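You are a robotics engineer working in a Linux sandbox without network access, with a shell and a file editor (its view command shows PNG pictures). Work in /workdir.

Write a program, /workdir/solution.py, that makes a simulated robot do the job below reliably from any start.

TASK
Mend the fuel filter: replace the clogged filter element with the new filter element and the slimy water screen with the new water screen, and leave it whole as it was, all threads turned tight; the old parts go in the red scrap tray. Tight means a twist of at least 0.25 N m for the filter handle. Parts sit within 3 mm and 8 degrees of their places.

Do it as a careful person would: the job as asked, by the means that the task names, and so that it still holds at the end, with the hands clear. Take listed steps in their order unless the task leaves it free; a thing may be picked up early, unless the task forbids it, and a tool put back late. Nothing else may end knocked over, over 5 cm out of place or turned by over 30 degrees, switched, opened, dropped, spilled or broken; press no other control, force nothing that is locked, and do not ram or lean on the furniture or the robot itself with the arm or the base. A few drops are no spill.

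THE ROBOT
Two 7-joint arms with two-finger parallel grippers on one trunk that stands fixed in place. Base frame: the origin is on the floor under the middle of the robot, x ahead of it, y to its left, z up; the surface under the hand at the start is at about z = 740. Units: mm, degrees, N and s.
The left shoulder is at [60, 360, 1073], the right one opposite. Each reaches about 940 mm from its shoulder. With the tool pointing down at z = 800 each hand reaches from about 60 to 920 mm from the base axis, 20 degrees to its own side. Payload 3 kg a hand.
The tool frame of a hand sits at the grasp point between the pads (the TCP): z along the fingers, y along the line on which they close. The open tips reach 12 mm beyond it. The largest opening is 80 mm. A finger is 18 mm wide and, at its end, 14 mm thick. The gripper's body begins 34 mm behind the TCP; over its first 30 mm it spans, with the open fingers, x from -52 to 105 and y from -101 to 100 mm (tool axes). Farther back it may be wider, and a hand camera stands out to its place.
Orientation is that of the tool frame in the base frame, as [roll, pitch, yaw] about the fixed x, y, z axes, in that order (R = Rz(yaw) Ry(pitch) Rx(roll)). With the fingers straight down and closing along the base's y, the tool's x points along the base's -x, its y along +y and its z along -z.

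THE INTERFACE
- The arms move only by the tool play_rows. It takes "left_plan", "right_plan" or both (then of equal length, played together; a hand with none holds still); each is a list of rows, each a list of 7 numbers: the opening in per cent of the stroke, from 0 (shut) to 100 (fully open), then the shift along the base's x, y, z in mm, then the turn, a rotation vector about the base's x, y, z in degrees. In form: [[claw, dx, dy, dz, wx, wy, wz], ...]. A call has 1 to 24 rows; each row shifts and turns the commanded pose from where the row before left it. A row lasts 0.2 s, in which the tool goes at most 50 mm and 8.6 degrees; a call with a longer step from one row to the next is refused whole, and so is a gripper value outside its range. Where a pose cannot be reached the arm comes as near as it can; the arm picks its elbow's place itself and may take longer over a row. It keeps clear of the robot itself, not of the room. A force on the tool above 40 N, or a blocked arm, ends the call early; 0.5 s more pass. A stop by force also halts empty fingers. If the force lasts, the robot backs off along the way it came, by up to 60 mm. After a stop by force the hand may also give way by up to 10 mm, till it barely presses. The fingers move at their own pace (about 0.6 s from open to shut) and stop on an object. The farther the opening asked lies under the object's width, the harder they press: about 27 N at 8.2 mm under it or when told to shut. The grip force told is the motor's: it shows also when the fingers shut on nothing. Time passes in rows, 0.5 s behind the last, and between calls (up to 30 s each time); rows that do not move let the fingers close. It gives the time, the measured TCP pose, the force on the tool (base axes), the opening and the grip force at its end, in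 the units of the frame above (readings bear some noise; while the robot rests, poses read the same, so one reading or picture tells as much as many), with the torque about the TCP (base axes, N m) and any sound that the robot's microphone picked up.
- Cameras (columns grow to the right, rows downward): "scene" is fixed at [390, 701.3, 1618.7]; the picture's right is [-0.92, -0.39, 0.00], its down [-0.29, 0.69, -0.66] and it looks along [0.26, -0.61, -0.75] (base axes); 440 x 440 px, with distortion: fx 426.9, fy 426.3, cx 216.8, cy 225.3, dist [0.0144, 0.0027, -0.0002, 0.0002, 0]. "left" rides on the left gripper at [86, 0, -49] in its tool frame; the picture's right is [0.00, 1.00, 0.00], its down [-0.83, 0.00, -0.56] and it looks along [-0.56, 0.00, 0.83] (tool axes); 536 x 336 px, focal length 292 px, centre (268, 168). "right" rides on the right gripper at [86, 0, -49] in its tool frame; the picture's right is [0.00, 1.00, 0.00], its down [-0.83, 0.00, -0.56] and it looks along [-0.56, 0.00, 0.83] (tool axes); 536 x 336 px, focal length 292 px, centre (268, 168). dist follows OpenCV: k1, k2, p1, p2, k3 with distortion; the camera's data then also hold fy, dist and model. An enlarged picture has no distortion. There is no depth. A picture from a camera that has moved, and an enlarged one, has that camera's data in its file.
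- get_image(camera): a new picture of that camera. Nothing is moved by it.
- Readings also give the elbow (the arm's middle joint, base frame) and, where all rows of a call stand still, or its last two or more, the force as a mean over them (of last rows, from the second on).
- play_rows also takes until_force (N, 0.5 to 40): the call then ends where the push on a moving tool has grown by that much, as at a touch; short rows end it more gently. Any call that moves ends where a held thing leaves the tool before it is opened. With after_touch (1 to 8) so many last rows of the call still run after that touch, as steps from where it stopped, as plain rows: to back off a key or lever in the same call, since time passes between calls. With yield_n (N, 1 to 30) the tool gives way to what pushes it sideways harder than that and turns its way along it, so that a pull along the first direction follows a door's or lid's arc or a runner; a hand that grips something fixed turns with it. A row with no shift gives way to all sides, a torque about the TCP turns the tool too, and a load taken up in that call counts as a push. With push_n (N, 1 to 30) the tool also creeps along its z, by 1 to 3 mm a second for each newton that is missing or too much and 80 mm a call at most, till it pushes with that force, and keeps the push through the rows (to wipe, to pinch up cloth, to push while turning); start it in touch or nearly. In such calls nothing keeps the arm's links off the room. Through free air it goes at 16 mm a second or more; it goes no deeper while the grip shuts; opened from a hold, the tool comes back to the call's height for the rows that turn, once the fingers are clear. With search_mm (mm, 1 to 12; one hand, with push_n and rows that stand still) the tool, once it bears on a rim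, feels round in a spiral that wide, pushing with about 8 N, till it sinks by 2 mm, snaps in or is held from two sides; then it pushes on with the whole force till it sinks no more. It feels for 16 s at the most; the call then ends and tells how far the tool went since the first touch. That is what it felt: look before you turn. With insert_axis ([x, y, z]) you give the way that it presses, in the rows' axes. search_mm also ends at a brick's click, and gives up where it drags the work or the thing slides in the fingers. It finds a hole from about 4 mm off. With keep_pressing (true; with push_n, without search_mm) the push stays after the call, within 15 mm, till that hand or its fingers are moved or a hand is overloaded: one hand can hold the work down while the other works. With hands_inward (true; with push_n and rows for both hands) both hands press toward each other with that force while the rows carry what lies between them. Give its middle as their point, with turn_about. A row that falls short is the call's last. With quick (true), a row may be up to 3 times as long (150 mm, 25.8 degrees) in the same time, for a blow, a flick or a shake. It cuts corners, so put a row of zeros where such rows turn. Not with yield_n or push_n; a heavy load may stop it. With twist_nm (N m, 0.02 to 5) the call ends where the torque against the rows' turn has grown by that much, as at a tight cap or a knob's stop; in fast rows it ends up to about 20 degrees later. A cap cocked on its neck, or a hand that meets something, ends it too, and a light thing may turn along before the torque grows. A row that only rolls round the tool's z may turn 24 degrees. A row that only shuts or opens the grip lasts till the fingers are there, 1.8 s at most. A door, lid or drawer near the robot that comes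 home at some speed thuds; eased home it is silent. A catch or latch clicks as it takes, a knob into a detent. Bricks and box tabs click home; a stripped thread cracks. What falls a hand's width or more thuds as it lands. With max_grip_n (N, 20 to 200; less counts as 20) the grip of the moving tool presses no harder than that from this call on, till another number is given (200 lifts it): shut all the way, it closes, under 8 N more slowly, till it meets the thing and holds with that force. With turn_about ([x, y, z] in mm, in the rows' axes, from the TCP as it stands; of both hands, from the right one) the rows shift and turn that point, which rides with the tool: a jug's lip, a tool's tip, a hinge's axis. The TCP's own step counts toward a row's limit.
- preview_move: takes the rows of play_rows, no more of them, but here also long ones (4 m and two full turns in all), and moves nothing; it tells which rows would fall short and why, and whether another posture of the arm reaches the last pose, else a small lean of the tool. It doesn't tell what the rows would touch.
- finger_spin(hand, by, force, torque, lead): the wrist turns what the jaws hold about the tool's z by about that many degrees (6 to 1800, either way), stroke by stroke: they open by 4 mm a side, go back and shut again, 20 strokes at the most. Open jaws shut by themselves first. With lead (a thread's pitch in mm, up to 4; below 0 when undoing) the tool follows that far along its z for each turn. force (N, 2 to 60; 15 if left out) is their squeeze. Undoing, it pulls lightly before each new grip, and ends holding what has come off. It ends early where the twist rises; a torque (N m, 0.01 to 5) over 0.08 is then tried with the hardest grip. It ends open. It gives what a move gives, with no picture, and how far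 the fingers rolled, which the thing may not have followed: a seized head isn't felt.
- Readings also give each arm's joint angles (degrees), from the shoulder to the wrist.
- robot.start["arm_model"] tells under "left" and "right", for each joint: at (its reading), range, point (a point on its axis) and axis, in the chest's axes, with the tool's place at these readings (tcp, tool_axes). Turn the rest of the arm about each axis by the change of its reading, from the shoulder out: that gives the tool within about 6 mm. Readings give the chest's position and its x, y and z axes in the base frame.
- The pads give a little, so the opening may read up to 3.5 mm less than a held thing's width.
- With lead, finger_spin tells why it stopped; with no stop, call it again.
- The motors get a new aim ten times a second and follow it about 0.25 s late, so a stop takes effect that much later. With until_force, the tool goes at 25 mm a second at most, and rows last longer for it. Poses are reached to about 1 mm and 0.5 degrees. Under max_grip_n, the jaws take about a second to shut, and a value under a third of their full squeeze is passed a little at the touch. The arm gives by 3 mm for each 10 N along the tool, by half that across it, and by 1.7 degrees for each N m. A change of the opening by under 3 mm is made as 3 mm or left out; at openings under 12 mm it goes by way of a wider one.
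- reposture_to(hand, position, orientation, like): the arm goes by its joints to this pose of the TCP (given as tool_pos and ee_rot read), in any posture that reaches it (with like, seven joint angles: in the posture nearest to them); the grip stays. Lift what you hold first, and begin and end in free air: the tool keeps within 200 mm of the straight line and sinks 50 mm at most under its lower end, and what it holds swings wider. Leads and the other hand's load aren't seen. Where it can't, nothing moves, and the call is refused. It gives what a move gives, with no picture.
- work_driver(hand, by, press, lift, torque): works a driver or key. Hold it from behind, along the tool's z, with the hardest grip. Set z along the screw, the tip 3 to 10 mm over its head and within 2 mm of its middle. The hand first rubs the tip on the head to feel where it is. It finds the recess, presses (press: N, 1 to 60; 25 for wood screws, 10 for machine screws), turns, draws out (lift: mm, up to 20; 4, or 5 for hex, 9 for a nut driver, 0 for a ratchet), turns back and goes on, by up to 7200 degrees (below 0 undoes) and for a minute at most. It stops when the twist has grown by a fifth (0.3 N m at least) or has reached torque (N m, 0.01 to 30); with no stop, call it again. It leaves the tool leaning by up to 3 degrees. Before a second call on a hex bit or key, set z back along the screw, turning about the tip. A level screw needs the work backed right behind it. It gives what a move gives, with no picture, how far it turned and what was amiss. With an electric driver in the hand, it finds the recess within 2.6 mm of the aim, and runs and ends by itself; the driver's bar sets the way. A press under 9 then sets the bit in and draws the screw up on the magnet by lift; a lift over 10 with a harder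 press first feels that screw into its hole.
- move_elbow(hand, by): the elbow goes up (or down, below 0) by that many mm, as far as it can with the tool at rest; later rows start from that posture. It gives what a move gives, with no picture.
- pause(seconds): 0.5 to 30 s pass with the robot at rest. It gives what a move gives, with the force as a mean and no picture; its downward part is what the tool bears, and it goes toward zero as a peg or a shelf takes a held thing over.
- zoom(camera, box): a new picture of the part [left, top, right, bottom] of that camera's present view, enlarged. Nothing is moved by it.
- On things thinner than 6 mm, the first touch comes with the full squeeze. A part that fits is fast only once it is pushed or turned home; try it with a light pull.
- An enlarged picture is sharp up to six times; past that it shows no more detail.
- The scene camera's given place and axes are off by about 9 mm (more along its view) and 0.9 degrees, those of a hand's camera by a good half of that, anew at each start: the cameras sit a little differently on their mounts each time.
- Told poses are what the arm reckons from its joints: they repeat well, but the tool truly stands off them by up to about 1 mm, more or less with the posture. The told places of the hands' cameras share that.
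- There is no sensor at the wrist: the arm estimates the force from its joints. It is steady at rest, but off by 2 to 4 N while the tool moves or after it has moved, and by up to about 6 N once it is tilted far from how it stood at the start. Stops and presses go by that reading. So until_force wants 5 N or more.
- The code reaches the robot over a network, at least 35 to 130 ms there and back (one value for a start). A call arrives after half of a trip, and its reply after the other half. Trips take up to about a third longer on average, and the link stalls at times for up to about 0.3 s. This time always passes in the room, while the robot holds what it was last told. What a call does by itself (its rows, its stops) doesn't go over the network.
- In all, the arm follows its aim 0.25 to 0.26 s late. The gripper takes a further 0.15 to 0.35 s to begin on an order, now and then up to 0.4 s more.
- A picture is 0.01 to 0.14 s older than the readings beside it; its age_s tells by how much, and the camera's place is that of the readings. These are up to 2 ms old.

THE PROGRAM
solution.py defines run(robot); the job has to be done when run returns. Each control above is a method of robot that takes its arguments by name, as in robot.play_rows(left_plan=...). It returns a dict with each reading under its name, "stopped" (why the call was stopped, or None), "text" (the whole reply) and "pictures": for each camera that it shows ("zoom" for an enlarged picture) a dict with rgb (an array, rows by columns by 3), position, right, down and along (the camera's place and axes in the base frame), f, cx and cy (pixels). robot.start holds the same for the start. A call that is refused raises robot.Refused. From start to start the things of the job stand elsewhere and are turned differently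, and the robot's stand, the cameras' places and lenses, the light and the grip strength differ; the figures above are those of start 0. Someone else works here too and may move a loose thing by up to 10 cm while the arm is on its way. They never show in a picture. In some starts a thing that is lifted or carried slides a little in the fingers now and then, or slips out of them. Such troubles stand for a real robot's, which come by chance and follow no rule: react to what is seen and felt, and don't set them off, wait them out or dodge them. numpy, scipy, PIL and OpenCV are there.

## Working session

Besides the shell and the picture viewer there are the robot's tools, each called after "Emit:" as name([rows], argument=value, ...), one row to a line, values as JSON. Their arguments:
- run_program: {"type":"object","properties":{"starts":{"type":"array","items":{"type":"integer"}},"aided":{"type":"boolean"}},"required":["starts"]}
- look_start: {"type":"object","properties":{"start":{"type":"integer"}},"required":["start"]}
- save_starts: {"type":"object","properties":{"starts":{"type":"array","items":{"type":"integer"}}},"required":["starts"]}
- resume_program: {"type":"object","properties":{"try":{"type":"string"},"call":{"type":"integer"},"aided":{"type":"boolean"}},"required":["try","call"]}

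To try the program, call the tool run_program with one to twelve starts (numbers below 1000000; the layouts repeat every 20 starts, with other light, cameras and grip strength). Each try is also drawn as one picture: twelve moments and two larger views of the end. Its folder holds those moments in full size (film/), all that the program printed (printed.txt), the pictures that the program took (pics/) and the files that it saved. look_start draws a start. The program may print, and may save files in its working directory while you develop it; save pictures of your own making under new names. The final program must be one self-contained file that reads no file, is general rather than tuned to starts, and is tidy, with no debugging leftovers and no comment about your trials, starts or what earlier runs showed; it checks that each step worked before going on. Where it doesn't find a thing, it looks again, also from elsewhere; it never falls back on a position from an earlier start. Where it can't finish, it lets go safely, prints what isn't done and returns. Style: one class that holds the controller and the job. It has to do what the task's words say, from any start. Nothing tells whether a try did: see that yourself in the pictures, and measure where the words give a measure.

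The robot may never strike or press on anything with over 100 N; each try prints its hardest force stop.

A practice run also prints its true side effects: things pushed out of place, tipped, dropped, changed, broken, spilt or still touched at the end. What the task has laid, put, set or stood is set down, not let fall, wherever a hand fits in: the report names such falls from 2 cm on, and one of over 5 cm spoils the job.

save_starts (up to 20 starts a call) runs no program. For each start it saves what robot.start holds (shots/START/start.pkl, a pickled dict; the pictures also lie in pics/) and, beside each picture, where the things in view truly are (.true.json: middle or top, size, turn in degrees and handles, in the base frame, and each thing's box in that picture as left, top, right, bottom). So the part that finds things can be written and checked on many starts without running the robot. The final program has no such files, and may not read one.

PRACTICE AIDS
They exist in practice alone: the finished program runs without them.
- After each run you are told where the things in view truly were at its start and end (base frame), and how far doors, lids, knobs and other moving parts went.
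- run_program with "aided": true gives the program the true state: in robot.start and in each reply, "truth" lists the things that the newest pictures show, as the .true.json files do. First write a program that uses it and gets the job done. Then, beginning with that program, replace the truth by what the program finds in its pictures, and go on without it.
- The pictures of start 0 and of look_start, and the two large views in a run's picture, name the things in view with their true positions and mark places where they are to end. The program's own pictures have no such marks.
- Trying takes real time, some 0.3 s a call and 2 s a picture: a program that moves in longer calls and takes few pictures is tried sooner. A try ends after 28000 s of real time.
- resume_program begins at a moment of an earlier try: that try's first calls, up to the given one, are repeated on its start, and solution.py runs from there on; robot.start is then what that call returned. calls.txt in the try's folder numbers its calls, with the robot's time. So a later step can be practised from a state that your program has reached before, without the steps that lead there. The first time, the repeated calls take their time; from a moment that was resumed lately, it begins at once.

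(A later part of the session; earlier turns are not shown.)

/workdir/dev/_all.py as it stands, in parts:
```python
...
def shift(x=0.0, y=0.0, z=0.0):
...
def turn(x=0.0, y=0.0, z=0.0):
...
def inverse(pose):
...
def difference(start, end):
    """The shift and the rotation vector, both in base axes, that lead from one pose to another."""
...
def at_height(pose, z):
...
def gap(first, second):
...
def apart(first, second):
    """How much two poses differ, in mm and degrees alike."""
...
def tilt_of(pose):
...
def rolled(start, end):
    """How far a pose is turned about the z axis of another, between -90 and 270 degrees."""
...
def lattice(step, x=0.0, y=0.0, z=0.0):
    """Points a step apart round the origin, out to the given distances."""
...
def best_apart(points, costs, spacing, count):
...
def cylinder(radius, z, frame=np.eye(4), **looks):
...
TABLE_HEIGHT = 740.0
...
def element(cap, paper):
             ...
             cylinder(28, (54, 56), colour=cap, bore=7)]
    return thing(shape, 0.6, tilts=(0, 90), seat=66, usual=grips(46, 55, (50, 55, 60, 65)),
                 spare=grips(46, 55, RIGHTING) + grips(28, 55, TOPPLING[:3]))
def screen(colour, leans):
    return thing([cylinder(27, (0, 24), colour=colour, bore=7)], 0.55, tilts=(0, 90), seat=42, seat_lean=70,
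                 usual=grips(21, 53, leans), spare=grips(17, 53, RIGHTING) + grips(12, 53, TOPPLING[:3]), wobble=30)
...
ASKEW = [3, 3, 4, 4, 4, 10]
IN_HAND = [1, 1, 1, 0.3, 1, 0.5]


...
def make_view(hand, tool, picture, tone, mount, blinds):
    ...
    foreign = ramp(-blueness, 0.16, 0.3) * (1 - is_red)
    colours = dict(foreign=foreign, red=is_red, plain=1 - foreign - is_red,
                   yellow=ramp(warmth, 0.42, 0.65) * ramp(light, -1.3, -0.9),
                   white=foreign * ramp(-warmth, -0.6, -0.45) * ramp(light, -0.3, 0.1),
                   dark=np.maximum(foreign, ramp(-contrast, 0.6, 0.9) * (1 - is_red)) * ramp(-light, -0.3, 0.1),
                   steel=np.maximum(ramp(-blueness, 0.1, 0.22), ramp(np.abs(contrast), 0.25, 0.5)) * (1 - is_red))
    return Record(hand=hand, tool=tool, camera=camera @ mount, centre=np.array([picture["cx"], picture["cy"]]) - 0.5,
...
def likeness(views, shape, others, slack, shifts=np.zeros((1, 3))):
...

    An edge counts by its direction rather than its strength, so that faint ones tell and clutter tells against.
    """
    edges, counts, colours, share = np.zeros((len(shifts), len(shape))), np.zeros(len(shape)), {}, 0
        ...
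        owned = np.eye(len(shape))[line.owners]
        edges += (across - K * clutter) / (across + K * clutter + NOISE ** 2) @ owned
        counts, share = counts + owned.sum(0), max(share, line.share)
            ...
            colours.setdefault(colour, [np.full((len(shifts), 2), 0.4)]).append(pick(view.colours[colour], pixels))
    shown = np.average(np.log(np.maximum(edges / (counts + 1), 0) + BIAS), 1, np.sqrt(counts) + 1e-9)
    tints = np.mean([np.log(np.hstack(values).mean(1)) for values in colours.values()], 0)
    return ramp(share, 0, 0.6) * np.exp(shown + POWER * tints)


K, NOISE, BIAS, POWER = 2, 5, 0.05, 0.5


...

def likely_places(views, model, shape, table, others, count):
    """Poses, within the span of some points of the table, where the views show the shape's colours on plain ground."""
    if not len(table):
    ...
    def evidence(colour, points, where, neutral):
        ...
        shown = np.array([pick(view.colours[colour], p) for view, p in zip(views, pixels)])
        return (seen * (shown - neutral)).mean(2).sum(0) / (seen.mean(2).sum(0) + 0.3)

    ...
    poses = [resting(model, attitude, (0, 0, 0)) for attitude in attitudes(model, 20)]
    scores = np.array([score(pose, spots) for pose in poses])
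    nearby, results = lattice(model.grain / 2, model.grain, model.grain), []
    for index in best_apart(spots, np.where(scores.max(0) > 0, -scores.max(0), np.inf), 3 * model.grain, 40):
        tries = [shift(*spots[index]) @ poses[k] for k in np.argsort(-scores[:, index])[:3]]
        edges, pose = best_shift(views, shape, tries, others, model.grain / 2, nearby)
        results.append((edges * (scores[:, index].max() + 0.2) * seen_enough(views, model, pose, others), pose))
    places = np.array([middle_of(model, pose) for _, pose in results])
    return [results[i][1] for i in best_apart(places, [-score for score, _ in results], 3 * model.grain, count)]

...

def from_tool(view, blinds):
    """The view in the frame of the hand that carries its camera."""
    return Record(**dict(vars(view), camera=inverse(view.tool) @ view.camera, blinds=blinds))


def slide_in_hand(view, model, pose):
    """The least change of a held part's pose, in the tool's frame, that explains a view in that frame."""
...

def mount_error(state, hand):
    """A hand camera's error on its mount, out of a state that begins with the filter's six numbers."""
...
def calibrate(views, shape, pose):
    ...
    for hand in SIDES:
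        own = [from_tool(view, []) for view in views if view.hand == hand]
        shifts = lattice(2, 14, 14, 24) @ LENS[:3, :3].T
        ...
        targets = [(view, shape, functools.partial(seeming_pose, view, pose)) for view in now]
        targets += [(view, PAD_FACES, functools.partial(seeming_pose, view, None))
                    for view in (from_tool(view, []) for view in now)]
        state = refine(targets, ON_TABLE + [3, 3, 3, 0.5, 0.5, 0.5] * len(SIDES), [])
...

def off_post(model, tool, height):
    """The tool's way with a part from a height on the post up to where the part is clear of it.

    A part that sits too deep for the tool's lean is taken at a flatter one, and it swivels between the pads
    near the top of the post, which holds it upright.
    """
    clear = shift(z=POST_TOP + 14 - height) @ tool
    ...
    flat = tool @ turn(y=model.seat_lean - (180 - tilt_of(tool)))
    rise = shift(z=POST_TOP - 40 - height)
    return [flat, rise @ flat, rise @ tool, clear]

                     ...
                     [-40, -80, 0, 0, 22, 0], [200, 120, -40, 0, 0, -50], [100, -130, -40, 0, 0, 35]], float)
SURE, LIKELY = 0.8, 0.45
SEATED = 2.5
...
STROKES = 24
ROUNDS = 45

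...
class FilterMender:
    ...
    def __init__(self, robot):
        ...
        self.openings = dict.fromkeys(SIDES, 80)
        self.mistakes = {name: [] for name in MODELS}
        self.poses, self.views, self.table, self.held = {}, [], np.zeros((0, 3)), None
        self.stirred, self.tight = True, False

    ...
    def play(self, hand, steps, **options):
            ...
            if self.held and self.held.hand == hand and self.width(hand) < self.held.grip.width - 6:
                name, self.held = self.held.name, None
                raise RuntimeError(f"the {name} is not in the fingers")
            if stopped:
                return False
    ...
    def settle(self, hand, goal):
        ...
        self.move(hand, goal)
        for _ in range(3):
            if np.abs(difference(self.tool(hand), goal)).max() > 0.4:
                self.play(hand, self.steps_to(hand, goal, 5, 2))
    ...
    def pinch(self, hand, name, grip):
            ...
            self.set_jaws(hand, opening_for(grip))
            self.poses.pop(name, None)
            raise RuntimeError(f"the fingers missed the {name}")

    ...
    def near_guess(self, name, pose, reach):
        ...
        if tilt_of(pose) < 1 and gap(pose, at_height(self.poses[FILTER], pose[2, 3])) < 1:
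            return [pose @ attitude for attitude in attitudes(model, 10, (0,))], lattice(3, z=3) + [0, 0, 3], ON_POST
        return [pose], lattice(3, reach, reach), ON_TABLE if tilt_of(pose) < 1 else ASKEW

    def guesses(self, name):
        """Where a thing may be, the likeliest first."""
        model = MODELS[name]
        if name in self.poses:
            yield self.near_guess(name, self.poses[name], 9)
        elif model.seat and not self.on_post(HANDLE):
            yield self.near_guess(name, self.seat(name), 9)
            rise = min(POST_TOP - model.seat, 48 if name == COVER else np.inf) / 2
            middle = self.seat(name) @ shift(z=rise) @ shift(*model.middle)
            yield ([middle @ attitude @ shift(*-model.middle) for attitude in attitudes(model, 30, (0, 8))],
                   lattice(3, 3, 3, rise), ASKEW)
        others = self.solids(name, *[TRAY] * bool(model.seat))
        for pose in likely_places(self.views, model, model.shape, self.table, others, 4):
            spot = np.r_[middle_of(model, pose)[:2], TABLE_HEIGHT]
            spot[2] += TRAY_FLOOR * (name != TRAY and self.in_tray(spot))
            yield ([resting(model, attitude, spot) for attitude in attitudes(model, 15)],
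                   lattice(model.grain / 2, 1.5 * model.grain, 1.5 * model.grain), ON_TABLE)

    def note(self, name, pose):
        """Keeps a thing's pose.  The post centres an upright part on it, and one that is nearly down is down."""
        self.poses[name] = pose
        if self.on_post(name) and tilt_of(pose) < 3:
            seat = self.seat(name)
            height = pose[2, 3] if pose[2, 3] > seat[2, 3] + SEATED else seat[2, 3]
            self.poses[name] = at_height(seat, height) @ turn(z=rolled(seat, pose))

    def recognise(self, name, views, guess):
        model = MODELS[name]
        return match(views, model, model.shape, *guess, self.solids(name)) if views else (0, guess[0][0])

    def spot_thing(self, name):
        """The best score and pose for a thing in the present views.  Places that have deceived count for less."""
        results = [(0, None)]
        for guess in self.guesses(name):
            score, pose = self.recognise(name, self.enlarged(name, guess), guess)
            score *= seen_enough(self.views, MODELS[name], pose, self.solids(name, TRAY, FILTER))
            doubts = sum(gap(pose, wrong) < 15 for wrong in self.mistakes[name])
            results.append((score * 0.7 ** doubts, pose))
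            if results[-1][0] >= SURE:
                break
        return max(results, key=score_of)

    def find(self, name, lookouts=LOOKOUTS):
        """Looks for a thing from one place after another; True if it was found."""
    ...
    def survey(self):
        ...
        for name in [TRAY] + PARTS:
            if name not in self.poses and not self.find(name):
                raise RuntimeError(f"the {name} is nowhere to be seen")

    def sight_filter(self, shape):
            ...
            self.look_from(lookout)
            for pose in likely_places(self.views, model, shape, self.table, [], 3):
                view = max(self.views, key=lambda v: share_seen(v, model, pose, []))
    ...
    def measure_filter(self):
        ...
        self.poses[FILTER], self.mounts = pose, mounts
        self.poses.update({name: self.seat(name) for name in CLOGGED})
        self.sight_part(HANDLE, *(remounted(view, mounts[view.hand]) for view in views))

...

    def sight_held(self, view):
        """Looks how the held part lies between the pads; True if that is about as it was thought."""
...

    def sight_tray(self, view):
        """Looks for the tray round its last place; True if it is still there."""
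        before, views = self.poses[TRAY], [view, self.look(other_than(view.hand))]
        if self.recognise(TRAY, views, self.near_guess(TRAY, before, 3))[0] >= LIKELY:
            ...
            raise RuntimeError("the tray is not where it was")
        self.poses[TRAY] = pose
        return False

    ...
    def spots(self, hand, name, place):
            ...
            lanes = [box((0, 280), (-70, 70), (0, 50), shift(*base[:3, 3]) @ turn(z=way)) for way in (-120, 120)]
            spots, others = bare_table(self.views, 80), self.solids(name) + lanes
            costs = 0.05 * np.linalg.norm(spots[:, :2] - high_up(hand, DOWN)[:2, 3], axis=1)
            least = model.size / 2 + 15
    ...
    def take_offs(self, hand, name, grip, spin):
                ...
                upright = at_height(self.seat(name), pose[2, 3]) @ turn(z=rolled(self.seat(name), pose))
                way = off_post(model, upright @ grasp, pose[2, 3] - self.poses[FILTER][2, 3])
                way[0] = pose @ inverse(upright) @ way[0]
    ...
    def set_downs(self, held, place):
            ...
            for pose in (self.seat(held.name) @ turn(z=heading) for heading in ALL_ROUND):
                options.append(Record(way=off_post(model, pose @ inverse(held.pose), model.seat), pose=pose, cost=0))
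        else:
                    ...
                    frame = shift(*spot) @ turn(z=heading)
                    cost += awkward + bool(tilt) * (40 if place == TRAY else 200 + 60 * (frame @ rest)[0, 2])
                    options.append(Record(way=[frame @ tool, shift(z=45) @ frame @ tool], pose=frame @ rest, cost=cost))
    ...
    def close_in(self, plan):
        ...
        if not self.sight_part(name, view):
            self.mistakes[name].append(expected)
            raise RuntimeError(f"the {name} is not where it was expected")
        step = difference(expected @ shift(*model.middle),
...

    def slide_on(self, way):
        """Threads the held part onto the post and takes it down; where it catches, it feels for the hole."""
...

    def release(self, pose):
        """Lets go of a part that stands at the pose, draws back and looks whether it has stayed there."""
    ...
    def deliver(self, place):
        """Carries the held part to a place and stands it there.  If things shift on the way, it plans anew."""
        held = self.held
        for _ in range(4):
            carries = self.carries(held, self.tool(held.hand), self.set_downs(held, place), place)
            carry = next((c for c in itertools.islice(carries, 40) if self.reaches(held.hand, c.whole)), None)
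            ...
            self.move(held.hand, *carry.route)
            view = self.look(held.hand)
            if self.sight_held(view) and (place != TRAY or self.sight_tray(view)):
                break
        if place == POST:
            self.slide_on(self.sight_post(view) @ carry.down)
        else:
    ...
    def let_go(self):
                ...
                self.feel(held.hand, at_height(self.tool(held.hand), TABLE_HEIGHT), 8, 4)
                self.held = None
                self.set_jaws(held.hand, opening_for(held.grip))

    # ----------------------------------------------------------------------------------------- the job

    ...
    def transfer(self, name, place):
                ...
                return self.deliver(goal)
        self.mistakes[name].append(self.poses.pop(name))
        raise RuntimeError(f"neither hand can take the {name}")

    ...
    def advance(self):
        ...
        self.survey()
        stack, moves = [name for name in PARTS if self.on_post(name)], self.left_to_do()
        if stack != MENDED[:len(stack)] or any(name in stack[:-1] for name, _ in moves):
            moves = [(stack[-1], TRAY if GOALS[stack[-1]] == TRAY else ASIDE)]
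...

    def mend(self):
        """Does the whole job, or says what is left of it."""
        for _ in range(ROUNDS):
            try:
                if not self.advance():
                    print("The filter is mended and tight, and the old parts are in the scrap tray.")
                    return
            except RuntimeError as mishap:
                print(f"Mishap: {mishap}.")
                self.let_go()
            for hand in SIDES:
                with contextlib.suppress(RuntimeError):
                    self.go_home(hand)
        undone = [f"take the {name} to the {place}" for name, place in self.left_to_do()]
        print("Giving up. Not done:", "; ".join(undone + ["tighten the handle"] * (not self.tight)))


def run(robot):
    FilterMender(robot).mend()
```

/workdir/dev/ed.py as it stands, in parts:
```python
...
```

```bash
cd /workdir && export OMP_NUM_THREADS=1 OPENBLAS_NUM_THREADS=1 && python - <<'E'
exec(open('dev/ed.py').read())
with F('c') as f:
    f.sub("(across - K * clutter) / (across + K * clutter + NOISE ** 2) @ owned","(across - 2 * clutter) / (across + 2 * clutter + 16) @ owned")
    f.sub("0) + BIAS), 1,","0) + 0.05), 1,")
    f.sub('''np.exp(shown + POWER * tints)


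K, NOISE, BIAS, POWER = 2, 5, 0.05, 0.5
''','''np.exp(shown + tints / 3)
''')
    f.sub('''    An edge counts by its direction rather than its strength, so that faint ones tell and clutter tells against.
''','''    An edge counts by its direction more than by its strength, so that a faint one tells and clutter tells against.
    Every solid of the shape has to show.
''')
    f.sub('''    colours = dict(foreign=foreign, red=is_red, plain=1 - foreign - is_red,
''','''    unlike = np.maximum(foreign, ramp(-contrast, 0.6, 0.9) * (1 - is_red))
    colours = dict(foreign=foreign, red=is_red, plain=1 - unlike - is_red, dark=unlike * ramp(-light, -0.3, 0.1),
''')
    f.sub('''                   dark=np.maximum(foreign, ramp(-contrast, 0.6, 0.9) * (1 - is_red)) * ramp(-light, -0.3, 0.1),
''','')
with F('b') as f:
    f.sub("return thing(shape, 0.6, tilts","return thing(shape, 0.65, tilts")
    f.sub("colour=colour, bore=7)], 0.55,","colour=colour, bore=7)], 0.65,")
E
cat dev/cal.py; cat > dev/theld.py <<'E'
exec(open('/workdir/dev/rec.py').read())
H=heldviews('020_start4[0-24-6]')+heldviews('020_start5*')
def one(x):
    r,n,d=x; name=d['held']['name']; model=MODELS[name]; v=viewof(d); T=v.tool; lie=nominal(d); t=d['truth'][name]
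    fv=from_tool(v,fingers(d['state'][d['hand']+'_gripper_width'])); out=f"{r[-2:]} {n:3d} {name[-12:]:12s}"
    def err(p): P=T@p; return np.r_[P[:3,:3]@[0,0,t['size'][2]/2]+P[:3,3]-t['centre']]
    out+=f" e0 {np.linalg.norm(err(lie)):.1f}/{t.get('tilt') or 0:.0f}"
    for k,pert in enumerate([np.eye(4),shift(6,0,3),shift(-2,0,-6)@turn(y=10)]):
        s,c=slide_in_hand(fv,model,pert@lie); res=c@pert
        out+=f" | {s:.2f} {apart(np.eye(4),c):4.1f} e {np.linalg.norm(err(res@lie)):.1f}/{difference(np.eye(4),res)[4]:.0f}"
    return out
for l in sorted(pmap(one,H),key=lambda l:l[7:19]): print(l)
E
time python dev/theld.py
```

```text
exec(open('/workdir/dev/rec.py').read())
shape=WHOLE+placed(MODELS[HANDLE].shape[:1],shift(z=161))
def one(s):
    ds=allviews(runof(s)); k=[i for i,d in enumerate(ds) if FILTER in d['poses']][0]
    raw=[viewof(d,np.eye(4)) for d in ds[k-8:k]]; F=Fof(ds[0]); t=time.time()
    rng=np.random.default_rng(s)
    score,pose,mounts=calibrate(raw,shape,moved(F,np.r_[rng.normal(0,8,2),0,0,0,rng.normal(0,3)]))
    ps=[likeness([from_tool(remounted(v,mounts[h]),[]) for v in raw if v.hand==h],PAD_FACES,[],.3)[0] for h in SIDES]
    return s,difference(F,pose),score,pose,mounts,ps,time.time()-t
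res=pmap(one,range(20,40))
pickle.dump({r[0]:r[3:5] for r in res},open('dev/cal.pkl','wb'))
if len(sys.argv)>1:
  for s,e,sc,pose,m,ps,t in res: print(s,e[[0,1,5]],f'{sc:.2f} {ps[0]:.2f} {ps[1]:.2f} {t:.0f}s',difference(np.eye(4),m['left']),difference(np.eye(4),m['right']))
np.set_printoptions(precision=2)
E=np.array([r[1] for r in res]); print(E.mean(0),E.std(0),np.mean([r[2] for r in res]),np.mean([r[5] for r in res]))
M=np.array([difference(np.eye(4),r[4][h]) for r in res for h in SIDES]); print(M.mean(0),M.std(0))
40  26 filter cover e0 1.3/0 | 1.06  2.4 e 1.7/-1 | 1.06  7.3 e 2.1/-1 | 1.05 11.8 e 2.6/-1
41  72 filter cover e0 0.9/0 | 1.16  1.8 e 1.9/-1 | 1.19  6.0 e 2.1/-1 | 1.20 12.5 e 2.0/-1
41 110 filter cover e0 1.3/1 | 1.02  1.6 e 2.1/-0 | 1.05  6.0 e 2.4/-0 | 1.00 12.1 e 2.9/-1
42  26 filter cover e0 1.1/1 | 1.12  1.3 e 1.1/-0 | 1.08  6.0 e 1.0/-0 | 1.12 12.4 e 1.3/-1
42 149 filter cover e0 0.6/0 | 1.15  1.5 e 0.8/-0 | 1.13  5.1 e 1.1/-1 | 1.16 12.0 e 1.2/-0
44  27 filter cover e0 0.8/1 | 1.18  3.5 e 3.8/-0 | 1.17  6.5 e 4.1/-0 | 1.18 11.9 e 4.4/-1
44 132 filter cover e0 1.1/0 | 1.16  1.4 e 2.1/-0 | 1.05  9.0 e 1.2/1 | 1.02 12.7 e 0.7/-1
45  30 filter cover e0 3.0/0 | 1.27  2.2 e 1.2/-0 | 1.27  5.7 e 0.8/-0 | 1.26 13.4 e 1.1/-0
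46  25 filter cover e0 1.5/0 | 1.10  0.6 e 1.3/-0 | 1.10  6.3 e 1.5/-1 | 1.01 12.7 e 2.0/-1
46 222 filter cover e0 1.3/1 | 1.14  1.1 e 1.0/-1 | 1.15  6.8 e 0.7/-1 | 1.11 12.7 e 1.2/-1
50  25 filter cover e0 1.2/0 | 1.10  1.2 e 0.7/-1 | 1.17  6.9 e 1.0/-1 | 1.08 12.0 e 2.4/-1
51  26 filter cover e0 1.0/0 | 1.20  2.9 e 2.2/-0 | 1.20  5.9 e 2.4/-0 | 1.17 12.0 e 2.6/-1
51 243 filter cover e0 3.6/0 | 1.10  1.2 e 2.5/-1 | 1.02  7.8 e 2.8/-1 | 1.09 12.1 e 2.5/-1
40  21 ilter handle e0 0.8/0 | 0.77  2.1 e 0.7/-1 | 0.81  9.9 e 4.6/-2 | 0.79 12.3 e 1.0/-1
41  67 ilter handle e0 1.2/0 | 0.54  1.2 e 1.7/-0 | 0.73 10.7 e 6.9/-0 | 0.53  8.5 e 4.2/10
41 115 ilter handle e0 1.2/0 | 0.74  2.1 e 2.1/-1 | 0.79 11.4 e 6.0/-2 | 0.60 10.0 e 1.6/2
42  21 ilter handle e0 0.3/1 | 0.89  2.1 e 1.2/-2 | 0.83 10.0 e 3.4/-5 | 0.94 11.2 e 5.3/0
42 154 ilter handle e0 1.5/0 | 0.81  2.2 e 3.3/-1 | 0.78 10.4 e 6.9/-1 | 0.76 13.7 e 6.9/1
44  21 ilter handle e0 0.8/0 | 0.34  3.0 e 2.8/-1 | 0.27  9.7 e 2.7/2 | 0.53 15.0 e 11.3/11
44 144 ilter handle e0 1.1/0 | 0.64  3.1 e 2.7/-1 | 0.86 12.5 e 7.1/2 | 0.82 14.7 e 8.4/2
45  24 ilter handle e0 0.7/0 | 0.70  2.7 e 2.6/-1 | 0.96 11.6 e 7.0/-1 | 0.94 15.6 e 7.3/-1
46  20 ilter handle e0 1.6/0 | 0.60  2.2 e 1.8/-0 | 0.64 11.0 e 3.2/5 | 0.30  6.6 e 6.6/9
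46 233 ilter handle e0 1.2/0 | 0.96  2.7 e 1.9/1 | 1.02  9.5 e 4.2/0 | 0.98 14.8 e 6.9/2
50  20 ilter handle e0 1.4/0 | 0.57  3.5 e 3.6/-2 | 0.76 11.3 e 4.5/-3 | 0.92 19.0 e 10.2/-1
50 383 ilter handle e0 2.1/0 | 0.65  3.8 e 1.2/-3 | 0.70  9.9 e 2.1/-0 | 0.74 13.2 e 4.8/0
50 384 ilter handle e0 1.7/1 | 0.67  3.6 e 1.2/-3 | 0.65  9.2 e 1.4/-3 | 0.79 13.2 e 5.7/0
51  21 ilter handle e0 1.4/0 | 0.77  3.4 e 1.5/-3 | 0.86  9.6 e 3.1/-2 | 0.88 12.1 e 1.5/-1
51 248 ilter handle e0 0.7/0 | 0.88  3.6 e 3.2/-2 | 0.91  8.8 e 3.0/-2 | 0.81 11.4 e 2.8/1
40  95 lter element e0 1.0/0 | 1.05  1.0 e 0.9/0 | 1.24  9.6 e 3.3/5 | 1.16  9.6 e 3.1/5
40 112 lter element e0 2.3/0 | 0.53  2.9 e 1.1/2 | 1.04  9.7 e 2.7/5 | 1.10  8.7 e 2.0/4
40 113 lter element e0 1.5/5 | 1.01  5.0 e 2.9/5 | 0.97  8.7 e 3.0/5 | 1.01 10.9 e 3.9/4
41  82 lter element e0 1.6/0 | 1.07  0.8 e 0.7/-0 | 1.03  7.1 e 1.0/-0 | 1.10  9.0 e 3.7/5
41  99 lter element e0 1.3/0 | 0.95  1.1 e 0.7/0 | 1.17 10.0 e 3.9/6 | 1.19  8.5 e 3.3/6
41 100 lter element e0 1.3/6 | 0.95  1.2 e 0.7/0 | 1.13  9.6 e 4.3/6 | 1.19  8.4 e 3.6/6
42  91 lter element e0 1.2/1 | 1.11  1.2 e 0.6/0 | 1.16  8.3 e 1.9/-0 | 1.07  8.9 e 4.9/7
42 109 lter element e0 0.9/0 | 0.91  0.5 e 1.1/0 | 1.02  6.4 e 0.7/1 | 0.70  9.7 e 3.9/5
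44  50 lter element e0 1.8/0 | 1.23  1.7 e 2.4/0 | 1.13  7.2 e 2.0/-0 | 1.12  8.8 e 2.6/8
44  98 lter element e0 2.1/0 | 0.98  1.4 e 2.5/0 | 0.95  7.9 e 2.8/-0 | 1.03  8.8 e 2.9/8
45  92 lter element e0 2.1/0 | 1.07  0.9 e 2.3/-0 | 1.15  7.6 e 3.6/0 | 1.14 10.0 e 5.3/9
45 112 lter element e0 0.6/0 | 1.21  5.6 e 2.1/5 | 1.20  9.5 e 2.1/5 | 1.11  8.9 e 2.1/4
45 113 lter element e0 1.1/5 | 0.83  1.2 e 0.5/0 | 0.97  9.5 e 2.7/6 | 1.25  9.2 e 2.1/5
46  88 lter element e0 0.6/1 | 1.20  2.3 e 2.1/0 | 1.11  8.6 e 2.3/-1 | 1.13 10.5 e 1.6/1
46 135 lter element e0 2.9/0 | 0.97  2.2 e 2.0/-0 | 0.99  7.0 e 2.4/-0 | 1.16  9.7 e 4.0/10
50  96 lter element e0 1.0/0 | 0.90  2.1 e 1.4/0 | 1.04  9.7 e 2.2/4 | 1.07  9.6 e 1.9/4
50 129 lter element e0 0.6/0 | 0.89  0.6 e 1.2/0 | 1.12  9.0 e 3.0/5 | 1.14  9.5 e 2.5/4
50 130 lter element e0 0.8/5 | 0.97  0.7 e 1.2/0 | 0.87  7.6 e 1.1/-0 | 1.16  9.7 e 1.9/4
51  90 lter element e0 1.6/0 | 1.11  2.2 e 2.2/-0 | 1.12  9.2 e 3.7/5 | 0.55  8.2 e 4.6/4
51 117 lter element e0 1.9/0 | 0.97  1.6 e 1.0/-0 | 0.97  7.3 e 0.9/-0 | 1.22  7.0 e 5.0/9
40  90 spring plate e0 0.3/1 | 0.79  8.6 e 8.9/-1 | 0.90 11.1 e 5.4/4 | 0.90 12.6 e 5.2/3
40 118 spring plate e0 2.0/1 | 0.74 10.2 e 5.7/6 | 0.62 11.3 e 3.4/5 | 0.38  1.8 e 7.9/12
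41  77 spring plate e0 1.9/0 | 1.10  1.7 e 0.5/0 | 1.16  4.8 e 0.5/-0 | 1.09 13.6 e 5.9/3
41 105 spring plate e0 0.3/0 | 0.81  1.5 e 1.4/-0 | 0.73  6.1 e 4.9/1 | 0.90 13.2 e 7.8/9
42  86 spring plate e0 0.6/0 | 0.79  2.2 e 1.8/-2 | 0.92 12.6 e 7.2/-6 | 0.76 11.8 e 7.2/5
42 144 spring plate e0 1.1/0 | 0.90  2.6 e 0.9/2 | 0.77 10.5 e 4.3/-6 | 0.58 10.5 e 3.9/10
44  38 spring plate e0 2.7/1 | 1.05  3.4 e 1.1/1 | 0.92 10.0 e 1.7/-1 | 0.64  6.6 e 2.9/4
44  39 spring plate e0 2.4/1 | 0.96  3.7 e 1.5/1 | 1.02  9.5 e 0.9/1 | 0.62  3.5 e 4.4/11
44 115 spring plate e0 2.2/0 | 1.04  2.5 e 1.9/-2 | 0.94 11.1 e 6.0/0 | 1.08 12.8 e 6.7/5
45  87 spring plate e0 0.9/0 | 0.93  1.8 e 2.3/-1 | 0.92  7.6 e 3.4/-1 | 0.42  1.3 e 6.8/10
45 118 spring plate e0 0.7/0 | 0.84  1.3 e 0.6/-1 | 0.96 12.4 e 7.0/-6 | 1.05 15.2 e 9.0/4
46  83 spring plate e0 0.9/0 | 0.74  2.0 e 1.5/0 | 0.90  9.3 e 2.0/-7 | 0.75  5.4 e 4.7/10
46 147 spring plate e0 1.4/0 | 0.94  2.2 e 2.1/-2 | 0.82  8.0 e 2.4/-1 | 0.68  3.7 e 2.7/9
50  86 spring plate e0 0.9/0 | 0.81  2.9 e 2.8/-1 | 1.08  9.7 e 1.6/-8 | 0.43  0.7 e 6.6/10
50 140 spring plate e0 1.1/0 | 0.73  1.7 e 1.4/-1 | 0.81  9.5 e 1.3/-8 | 0.94 12.5 e 8.0/8
51  85 spring plate e0 1.2/0 | 0.86  2.1 e 3.2/-1 | 0.94  9.1 e 4.2/-0 | 0.89 11.3 e 4.5/3
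51 122 spring plate e0 1.0/0 | 0.64  2.6 e 1.6/-1 | 0.84 10.8 e 6.4/0 | 0.70  8.9 e 3.6/9
40 101 water screen e0 3.4/3 | 1.28  3.7 e 2.4/-1 | 1.26  9.5 e 1.3/-5 | 1.30 12.7 e 3.3/0
40 107 water screen e0 0.2/0 | 1.39  4.0 e 1.1/4 | 1.34  9.3 e 2.3/4 | 1.35  7.8 e 2.7/4
41  88 water screen e0 2.7/6 | 1.03  3.2 e 1.5/-3 | 1.10 10.5 e 3.9/-4 | 1.08 16.2 e 3.1/-4
41  94 water screen e0 2.1/0 | 1.04  1.9 e 1.2/0 | 1.16 10.8 e 2.7/-0 | 1.11  3.1 e 5.7/9
42  97 water screen e0 4.7/5 | 1.07  5.6 e 1.4/-3 | 1.04 11.8 e 1.8/-3 | 0.47  2.0 e 4.0/9
42  98 water screen e0 4.3/1 | 1.01  6.1 e 3.5/-3 | 1.03 11.7 e 3.4/-3 | 0.45  1.4 e 3.9/9
42 104 water screen e0 1.2/1 | 1.01  1.4 e 0.6/0 | 1.20  9.2 e 3.7/-0 | 1.23 11.4 e 5.7/8
44  62 water screen e0 3.0/70 | 0.87  7.0 e 4.2/-2 | 0.86 11.7 e 3.9/-0 | 0.91 15.4 e 4.1/-1
44  63 water screen e0 3.0/68 | 0.92  7.4 e 4.9/-1 | 0.94 11.6 e 3.7/-2 | 0.89 15.4 e 4.9/-1
44  81 water screen e0 0.2/0 | 1.24  2.3 e 1.9/-1 | 1.18  7.1 e 2.0/-2 | 1.07  6.4 e 1.7/9
45  99 water screen e0 2.4/6 | 1.10  5.8 e 5.6/-1 | 1.13 11.7 e 5.8/-0 | 1.08 15.3 e 7.6/-0
45 100 water screen e0 2.4/3 | 1.10  5.9 e 5.5/-3 | 1.09 11.0 e 2.2/-6 | 0.49  1.0 e 3.9/9
45 107 water screen e0 1.4/0 | 1.38  5.5 e 3.9/4 | 1.05  8.8 e 3.6/-0 | 1.16  9.8 e 5.1/7
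46  94 water screen e0 1.9/68 | 0.77  3.0 e 1.6/-1 | 0.80  9.5 e 2.6/1 | 0.78 12.9 e 2.0/0
46 107 water screen e0 0.7/0 | 1.28  1.7 e 1.9/-0 | 1.35  8.3 e 3.1/-1 | 0.88  2.7 e 4.3/11
46 123 water screen e0 0.4/0 | 1.28  2.0 e 1.7/-1 | 1.37 10.4 e 4.9/-1 | 1.37 13.0 e 4.8/1
50 107 water screen e0 3.3/4 | 1.04  4.8 e 1.7/-3 | 1.10 11.0 e 1.9/-3 | 0.36  0.6 e 3.9/10
50 108 water screen e0 3.7/2 | 0.92  9.1 e 6.9/-5 | 1.15 12.2 e 2.9/-5 | 0.39  0.9 e 3.5/9
50 119 water screen e0 0.7/0 | 1.37  5.3 e 3.2/4 | 1.15  8.8 e 3.0/0 | 1.38 10.4 e 3.4/4
51  96 water screen e0 3.1/4 | 1.09  5.6 e 3.3/-2 | 1.13 11.3 e 3.8/0 | 0.46  1.2 e 4.2/9
51  97 water screen e0 2.5/2 | 1.10  5.1 e 2.8/-2 | 1.13 10.3 e 2.3/0 | 0.44  1.1 e 4.1/9
51 112 water screen e0 1.0/1 | 1.22  1.3 e 1.4/-1 | 1.22  7.5 e 2.0/-1 | 1.14  8.5 e 3.7/10
real	1m6.293s
user	1m32.084s
sys	0m3.827s
```

```bash
cd /workdir && export OMP_NUM_THREADS=1 OPENBLAS_NUM_THREADS=1 && python - <<'E'
exec(open('dev/ed.py').read())
with F('c') as f:
    f.sub("IN_HAND = [1, 1, 1, 0.3, 1, 0.5]\n","")
    f.cut("def slide_in_hand","def mount_error","")
    f.sub('''def from_tool(view, blinds):
    """The view in the frame of the hand that carries its camera."""
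    return Record(**dict(vars(view), camera=inverse(view.tool) @ view.camera, blinds=blinds))''','''def from_tool(view):
    """The view in the frame of the hand that carries its camera."""
    return Record(**dict(vars(view), camera=inverse(view.tool) @ view.camera, blinds=[]))''')
    f.sub("[from_tool(view, []) for view in views if","[from_tool(view) for view in views if")
    f.sub('''        targets += [(view, PAD_FACES, functools.partial(seeming_pose, view, None))
                    for view in (from_tool(view, []) for view in now)]''','''        targets += [(view, PAD_FACES, functools.partial(seeming_pose, view, None)) for view in map(from_tool, now)]''')
    f.sub('''def likely_places(views, model, shape, table, others, count):
    """Poses, within the span of some points of the table, where the views show the shape's colours on plain ground."""''','''def likely_places(views, model, shape, table, others, trust):
    """A few poses, within the span of some points of the table, where the views show a shape on plain ground.

    The function `trust` weighs the places.
    """''')
    f.sub('''        return (seen * (shown - neutral)).mean(2).sum(0) / (seen.mean(2).sum(0) + 0.3)''','''        return (seen * (shown - neutral)).sum((0, 2)) / (seen.sum((0, 2)) + 0.3 * points.shape[1] + 1e-6)''')
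    f.sub('''    scores = np.array([score(pose, spots) for pose in poses])
    nearby, results = lattice(model.grain / 2, model.grain, model.grain), []
    for index in best_apart(spots, np.where(scores.max(0) > 0, -scores.max(0), np.inf), 3 * model.grain, 40):''','''    scores = (np.array([score(pose, spots) for pose in poses]) + 0.3) * trust(spots)
    nearby, results = lattice(model.grain / 2, model.grain, model.grain), []
    for index in best_apart(spots, -scores.max(0), 3 * model.grain, 40):''')
    f.sub("edges * (scores[:, index].max() + 0.2) * seen_enough","edges * scores[:, index].max() * seen_enough")
    f.sub("3 * model.grain, count)]","3 * model.grain, 4)]")
with F('d') as f:
    f.sub('''def off_post(model, tool, height):
    """The tool's way with a part from a height on the post up to where the part is clear of it.

    A part that sits too deep for the tool's lean is taken at a flatter one, and it swivels between the pads
    near the top of the post, which holds it upright.
    """''','''def off_post(model, tool, height, outward):
    """The tool's way with a part from a height on the post up to where the part is clear of it.

    A part that sits too deep for the tool's lean is held at a flatter one there.  It swivels between the pads
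    near the top of the post, which keeps it upright, and a little too far and back, which leaves it loose.
    """''')
    f.sub('''    rise = shift(z=POST_TOP - 40 - height)
    return [flat, rise @ flat, rise @ tool, clear]''','''    beyond = tool @ turn(y=-5) if outward else flat @ turn(y=5)
    return [flat] + [shift(z=POST_TOP - 40 - height) @ pose for pose in (flat, beyond, tool)] + [clear]''')
with F('e') as f:
    f.sub("SURE, LIKELY = 0.8, 0.45","SURE, LIKELY = 0.85, 0.5")
    f.sub("ROUNDS = 45","ROUNDS, REPEATS = 45, 5")
    f.sub('''        self.mistakes = {name: [] for name in MODELS}
        self.poses, self.views, self.table, self.held = {}, [], np.zeros((0, 3)), None
''','''        self.poses, self.last_places, self.mistakes = {}, {}, {name: [] for name in MODELS}
        self.views, self.table, self.snags, self.held = [], np.zeros((0, 3)), [], None
''')
    f.sub('''                name, self.held = self.held.name, None
                raise''','''                name, self.held = self.held.name, None
                self.last_places[name] = self.tool(hand)[:3, 3]
                raise''')
    f.sub('''            self.poses.pop(name, None)
            raise RuntimeError(f"the fingers missed''','''            self.doubt(name, self.poses[name])
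            raise RuntimeError(f"the fingers missed''')
    f.sub("lattice(3, z=3) + [0, 0, 3], ON_POST","lattice(3, z=3) + [0, 0, 3], ON_POST")
    f.cut("    def guesses(self, name):","    def find(",'''    def guesses(self, name):
        """Where a thing may be, the likeliest first."""
        model, post = MODELS[name], self.poses[FILTER][:2, 3]
        if name in self.poses:
            yield self.near_guess(name, self.poses[name], 9)
        elif name in self.last_places and model.seat and np.linalg.norm(self.last_places[name][:2] - post) < 90:
            yield self.near_guess(name, self.seat(name), 0)
            rise = min(POST_TOP - model.seat, 48 if name == COVER else np.inf) / 2
            middle = self.seat(name) @ shift(z=rise) @ shift(*model.middle)
            yield ([middle @ attitude @ shift(*-model.middle) for attitude in attitudes(model, 30, (0, 8))],
                   lattice(3, 3, 3, rise), ASKEW)
        others = self.solids(name, *[TRAY] * bool(model.seat))
        for pose in likely_places(self.views, model, model.shape, self.table, others, self.trust_for(name)):
            spot = np.r_[middle_of(model, pose)[:2], TABLE_HEIGHT]
            spot[2] += TRAY_FLOOR * (name != TRAY and self.in_tray(spot))
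            yield ([resting(model, attitude, spot) for attitude in attitudes(model, 15)],
                   lattice(model.grain / 2, 1.5 * model.grain, 1.5 * model.grain), ON_TABLE)

    def trust_for(self, name):
        """A function that weighs places for a thing: less far from its last one, and less where it has deceived."""
        def trust(points):
            doubts = sum(np.linalg.norm((points - wrong)[..., :2], axis=-1) < 20 for wrong in self.mistakes[name])
            away = np.linalg.norm((points - self.last_places.get(name, points))[..., :2], axis=-1)
            return 0.75 ** (doubts + ramp(away, 130, 400))
        return trust

    def note(self, name, pose):
        """Keeps a thing's pose.  The post centres an upright part on it, and one that is nearly down is down."""
        self.poses[name], self.last_places[name] = pose, middle_of(MODELS[name], pose)
        if self.on_post(name) and tilt_of(pose) < 3:
            seat = self.seat(name)
            if gap(at_height(seat, pose[2, 3]), pose) < 3:
                height = pose[2, 3] if pose[2, 3] > seat[2, 3] + SEATED else seat[2, 3]
                self.poses[name] = at_height(seat, height) @ turn(z=rolled(seat, pose))

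    def doubt(self, name, pose):
        """Drops a pose that has proved wrong."""
        self.mistakes[name].append(middle_of(MODELS[name], pose))
        self.poses.pop(name, None)

    def recognise(self, name, views, guess):
        model = MODELS[name]
        return match(views, model, model.shape, *guess, self.solids(name)) if views else (0, guess[0][0])

    def spot_thing(self, name):
        """The best score and pose for a thing in the present views.  A loose fit or a clash counts against it."""
        model, results = MODELS[name], [(0, None)]
        for guess in self.guesses(name):
            score, pose = self.recognise(name, self.enlarged(name, guess), guess)
            score *= seen_enough(self.views, model, pose, self.solids(name, TRAY, FILTER))
            clash = guess[2] is ON_TABLE and collides(model.cloud, [pose], placed(self.solids(name), np.eye(4), -2))[0]
            score *= self.trust_for(name)(middle_of(model, pose)) * (0.75 if clash or guess[2] is ASKEW else 1)
            results.append((score, pose))
            if score >= SURE:
                break
        return max(results, key=score_of)

''')
    f.sub('''            if name not in self.poses and not self.find(name):
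''','''            if name not in self.poses and not self.find(name) and GOALS.get(name) != TRAY:
''')
    f.sub("self.table, [], 3):","self.table, [], self.trust_for(FILTER)):")
    f.sub('''        self.poses.update({name: self.seat(name) for name in CLOGGED})
''','''        for name in CLOGGED:
            self.note(name, self.seat(name))
''')
    f.cut("    def sight_held(","    def sight_tray","")
    f.sub('''    def sight_tray(self, view):
        """Looks for the tray round its last place; True if it is still there."""
        before, views = self.poses[TRAY], [view, self.look(other_than(view.hand))]''','''    def sight_tray(self):
        """Looks for the tray round its last place; True if it is still there."""
        before, views = self.poses[TRAY], [self.look(hand) for hand in SIDES]''')
    f.sub('''        self.poses[TRAY] = pose
        return False''','''        self.note(TRAY, pose)
        return False''')
    f.sub("self.solids(name) + lanes\n","self.solids(name) + lanes + self.snags\n")
    f.sub("pose[2, 3] - self.poses[FILTER][2, 3])","pose[2, 3] - self.poses[FILTER][2, 3], outward=True)")
    f.sub('''                options.append(Record(way=off_post(model, pose @ inverse(held.pose), model.seat), pose=pose, cost=0))''','''                way = off_post(model, pose @ inverse(held.pose), model.seat, outward=False)
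                options.append(Record(way=way, pose=pose, cost=0))''')
    f.sub("(40 if place == TRAY else 200 + 60 * (frame @ rest)[0, 2])","(200 + 60 * (frame @ rest)[0, 2])")
    f.sub("            self.mistakes[name].append(expected)\n","            self.doubt(name, expected)\n")
    f.sub("        self.mistakes[name].append(self.poses.pop(name))\n","        self.doubt(name, pose)\n")
    f.cut("    def slide_on(","    def release(",'''    def push_down(self, hand, goal):
        """Takes a held part down the post, feeling for the hole where it catches; True if it gets to the goal."""
        for _ in range(6):
            self.feel(hand, at_height(self.tool(hand), goal[2, 3] - 3), 7, 2.5)
            caught = self.tool(hand)[2, 3]
            if caught < goal[2, 3] + SEATED:
                return True
            self.play(hand, np.zeros((3, 6)), push_n=10, search_mm=7, insert_axis=[0, 0, -1])
            if self.tool(hand)[2, 3] > caught - 2:
                break
        return self.tool(hand)[2, 3] < goal[2, 3] + 2 * SEATED

    def slide_on(self, way):
        """Threads the held part onto the post and takes it down, or else takes it back up."""
        hand, name, offset = self.held.hand, self.held.name, np.eye(4)
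        self.settle(hand, way[0])
        for leg, (start, goal) in enumerate(itertools.pairwise(way)):
            if gap(start, goal) < 1:
                self.move(hand, offset @ goal)
                continue
            down = self.push_down(hand, shift(z=THREAD_LENGTH * (name == HANDLE)) @ goal)
            offset = shift(*difference(goal, self.tool(hand))[:2])
            if not down:
                self.move(hand, *(offset @ pose for pose in way[leg::-1]))
                raise RuntimeError(f"the {name} does not go down the post")

    def lower(self, way):
        """Lowers the held part until it touches the table or the tray."""
        hand, (above, down) = self.held.hand, way
        self.move(hand, above)
        self.feel(hand, shift(z=-8) @ down, 7, 2.5)
        if self.tool(hand)[2, 3] > down[2, 3] + 12:
            self.snags.append(cylinder(90, (0, 50), shift(*down[:2, 3], TABLE_HEIGHT)))
            self.move(hand, above)
            raise RuntimeError(f"something is in the way of the {self.held.name}")

''')
    f.sub("If things shift on the way, it plans anew.","If the tray has moved, it plans anew.")
    f.sub('''        for _ in range(4):
            carries''','''        for _ in range(3):
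            carries''')
    f.sub('''            view = self.look(held.hand)
            if self.sight_held(view) and (place != TRAY or self.sight_tray(view)):
                break
        if place == POST:
            self.slide_on(self.sight_post(view) @ carry.down)''','''            if place != TRAY or self.sight_tray():
                break
        if place == POST:
            self.slide_on(self.sight_post(self.look(held.hand)) @ carry.down)''')
    f.sub('''                self.held = None
                self.set_jaws(held.hand, opening_for(held.grip))

    # ---''','''                self.held, self.last_places[held.name] = None, self.tool(held.hand)[:3, 3]
                self.set_jaws(held.hand, opening_for(held.grip))

    # ---''')
    f.sub('''        stack, moves = [name for name in PARTS if self.on_post(name)], self.left_to_do()
''','''        stack = [name for name in PARTS if self.on_post(name)]
        moves = [(name, place) for name, place in self.left_to_do() if name in self.poses]
''')
    f.cut("    def mend(self):","def run(robot)",'''    def mend(self):
        """Does the whole job, or says what is left of it."""
        mishaps = 0
        for _ in range(ROUNDS):
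            try:
                if not self.advance():
                    break
                mishaps = 0
            except RuntimeError as mishap:
                print(f"Mishap: {mishap}.")
                mishaps += 1
                self.let_go()
            for hand in SIDES:
                with contextlib.suppress(RuntimeError):
                    self.go_home(hand)
            if mishaps > REPEATS:
                break
        undone = [f"take the {name} to the {place}" for name, place in self.left_to_do()]
        undone += ["tighten the handle"] * (not self.tight)
        print(f"Not done: {'; '.join(undone)}." if undone else "The filter is mended, and the old parts are scrapped.")


''')
with F('dev/cal.py') as f: f.sub("from_tool(remounted(v,mounts[h]),[])","from_tool(remounted(v,mounts[h]))")
E
cp dev/cal.pkl dev/cal_v2.pkl; time python dev/cal.py 1 | cut -c1-60; time python dev/tfind.py
```

```text
20 [1.2 0.  0.1] 0.90 0.45 0.60 19s [ 0.  -3.1  5.6  0.1 -0.
21 [0.9 1.2 0.3] 0.91 0.58 0.68 18s [ 2.5 -0.9 -4.3  0.6 -0.
22 [0.5 1.2 0.1] 0.97 0.52 0.66 16s [ -3.4  -3.7 -15.5   0.5
23 [-0.3 -0.2  0. ] 0.89 0.60 0.68 17s [1.9 0.6 1.3 0.4 0.2 
24 [ 0.2 -1.8  0.1] 0.80 0.32 0.48 16s [-0.5 -0.4  3.  -0.1 
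25 [-0.1  1.1  0.4] 0.91 0.54 0.55 16s [ 0.2 -0.9  9.1 -0.3 
26 [ 0.9 -0.3 -0.1] 0.93 0.45 0.68 18s [-3.4  0.6  2.6  0.1 
27 [ 1.2 -0.9 -0.1] 0.89 0.56 0.60 17s [-0.5  2.9  0.5 -0.1 
28 [1.6 0.2 0.2] 0.97 0.49 0.60 17s [ 6.8 -1.6 -6.1  0.2 -0.
29 [ 0.7 -0.8 -0.1] 0.90 0.52 0.57 17s [ -2.6   1.  -10.4   
30 [-0.7  0.5  0.1] 0.92 0.62 0.61 19s [-2.2  1.9 -4.4  0.  
31 [-0.4 -0.4 -0.1] 0.83 0.57 0.61 19s [ 2.1  6.1 -2.5 -0.1 
32 [ 1.   0.3 -0. ] 0.93 0.56 0.58 17s [-3.1  7.4 -5.6  0.1 
33 [-0.4  0.3  0. ] 0.90 0.64 0.73 17s [1.6 2.9 5.4 0.4 0.6 
34 [0.2 0.5 0.1] 0.93 0.57 0.52 17s [-5.  -1.2  2.   0.3  0.
35 [0.3 0.4 0.2] 0.88 0.53 0.66 18s [-0.9  4.   2.1  0.3 -0.
36 [-0.5  0.4  0.3] 0.86 0.43 0.61 17s [-3.1  4.   0.7  0.4 
37 [ 0.4 -0.4 -0.1] 0.89 0.47 0.56 18s [-1.7 -3.2  7.6  0.  
38 [-0.8 -0.4 -0.1] 0.82 0.53 0.53 19s [-5.   0.7  0.1 -0.1 
39 [-0.4 -0.4  0.2] 0.88 0.56 0.71 18s [-1.5  0.6 -1.3  0.2 
[ 0.27  0.02  0.06  0.   -0.02  0.09] [0.7  0.73 0.11 0.01 0
[-0.08  1.01 -0.56  0.29 -0.05  0.02] [3.06 2.71 6.15 0.36 0
20 | leaflet 6s 1:118* | ap tray 7s 0:126* |  screen 5s 0:112* | element 9s 0:94* [-340 -570  400  570]
21 | leaflet 6s 1:97* | ap tray 7s 0:114* |  screen 5s 0:100* | element 9s 0:118* [-340 -570  400  580]
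22 | leaflet 5s 1:92* | ap tray 7s 0:121* |  screen 4s 0:113* | element 9s 0:116* [-250 -570  390  570]
23 | leaflet 5s 1:112* | ap tray 7s 0:136* |  screen 4s 0:99* | element 9s 0:112* [-240 -570  400  570]
24 | leaflet 5s 1:87* | ap tray 8s 0:111* |  screen 4s 0:118* | element 7s 0:113* [-240 -570  390  570]
25 | leaflet 6s 1:101* | ap tray 7s 0:130* |  screen 10s 0:80* 0:52x 0:2x 0:2x 1:115* | element 9s 0:106* [-250 -570  400  580]
26 | leaflet 5s 1:104* | ap tray 5s 0:132* |  screen 5s 0:91* | element 7s 0:119* [-240 -580  390  570]
27 | leaflet 24s 1:81* 1:74* 1:38x 1:30x 2:49* 2:39x 2:23x | ap tray 8s 0:127* |  screen 4s 0:112* | element 8s 0:120* [-240 -570  400  580]
28 | leaflet 5s 1:95* | ap tray 6s 0:117* |  screen 4s 0:109* | element 9s 0:99* [-240 -570  400  570]
29 | leaflet 6s 1:112* | ap tray 8s 0:102* |  screen 5s 0:111* | element 7s 0:113* [-340 -570  400  570]
30 | leaflet 6s 1:108* | ap tray 7s 0:123* |  screen 4s 0:112* | element 7s 0:118* [-290 -570  390  580]
31 | leaflet 6s 1:116* | ap tray 6s 0:118* |  screen 13s 0:77* 0:12x 0:5x 0:3x 1:104* | element 21s 0:77* 0:17x 0:9x 0:13x 1:94* [-290 -570  390  570]
32 | leaflet 24s 1:83* 1:42x 1:45x 1:29x 2:43* 2:30x 2:21x | ap tray 6s 0:122* |  screen 4s 0:110* | element 7s 0:122* [-240 -570  400  580]
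33 | leaflet 3s 1:102* | ap tray 4s 0:130* |  screen 4s 0:89* | element 9s 0:108* [-240 -570  390  570]
34 | leaflet 4s 1:102* | ap tray 5s 0:129* |  screen 5s 0:98* | element 9s 0:116* [-370 -570  400  580]
35 | leaflet 6s 1:96* | ap tray 5s 0:123* |  screen 4s 0:110* | element 8s 0:101* [-240 -570  400  570]
36 | leaflet 5s 1:96* | ap tray 5s 0:129* |  screen 5s 0:86* | element 9s 0:107* [-240 -570  390  580]
37 | leaflet 5s 1:115 | ap tray 10s 0:110* |  screen 23s 0:74* 0:77* 0:22x 0:11x 1:83* 1:24x 1:8x | element 7s 0:102* [-370 -570  400  570]
38 | leaflet 6s 1:112* | ap tray 9s 0:106* |  screen 5s 0:112* | element 7s 0:114* [-250 -570  390  570]
39 | leaflet 5s 1:102* | ap tray 6s 0:132* |  screen 5s 0:110* | element 9s 0:95* [-300 -570  400  570]
real	2m58.329s
user	5m39.231s
sys	0m3.459s

real	4m53.824s
user	9m18.252s
sys	0m2.305s
```

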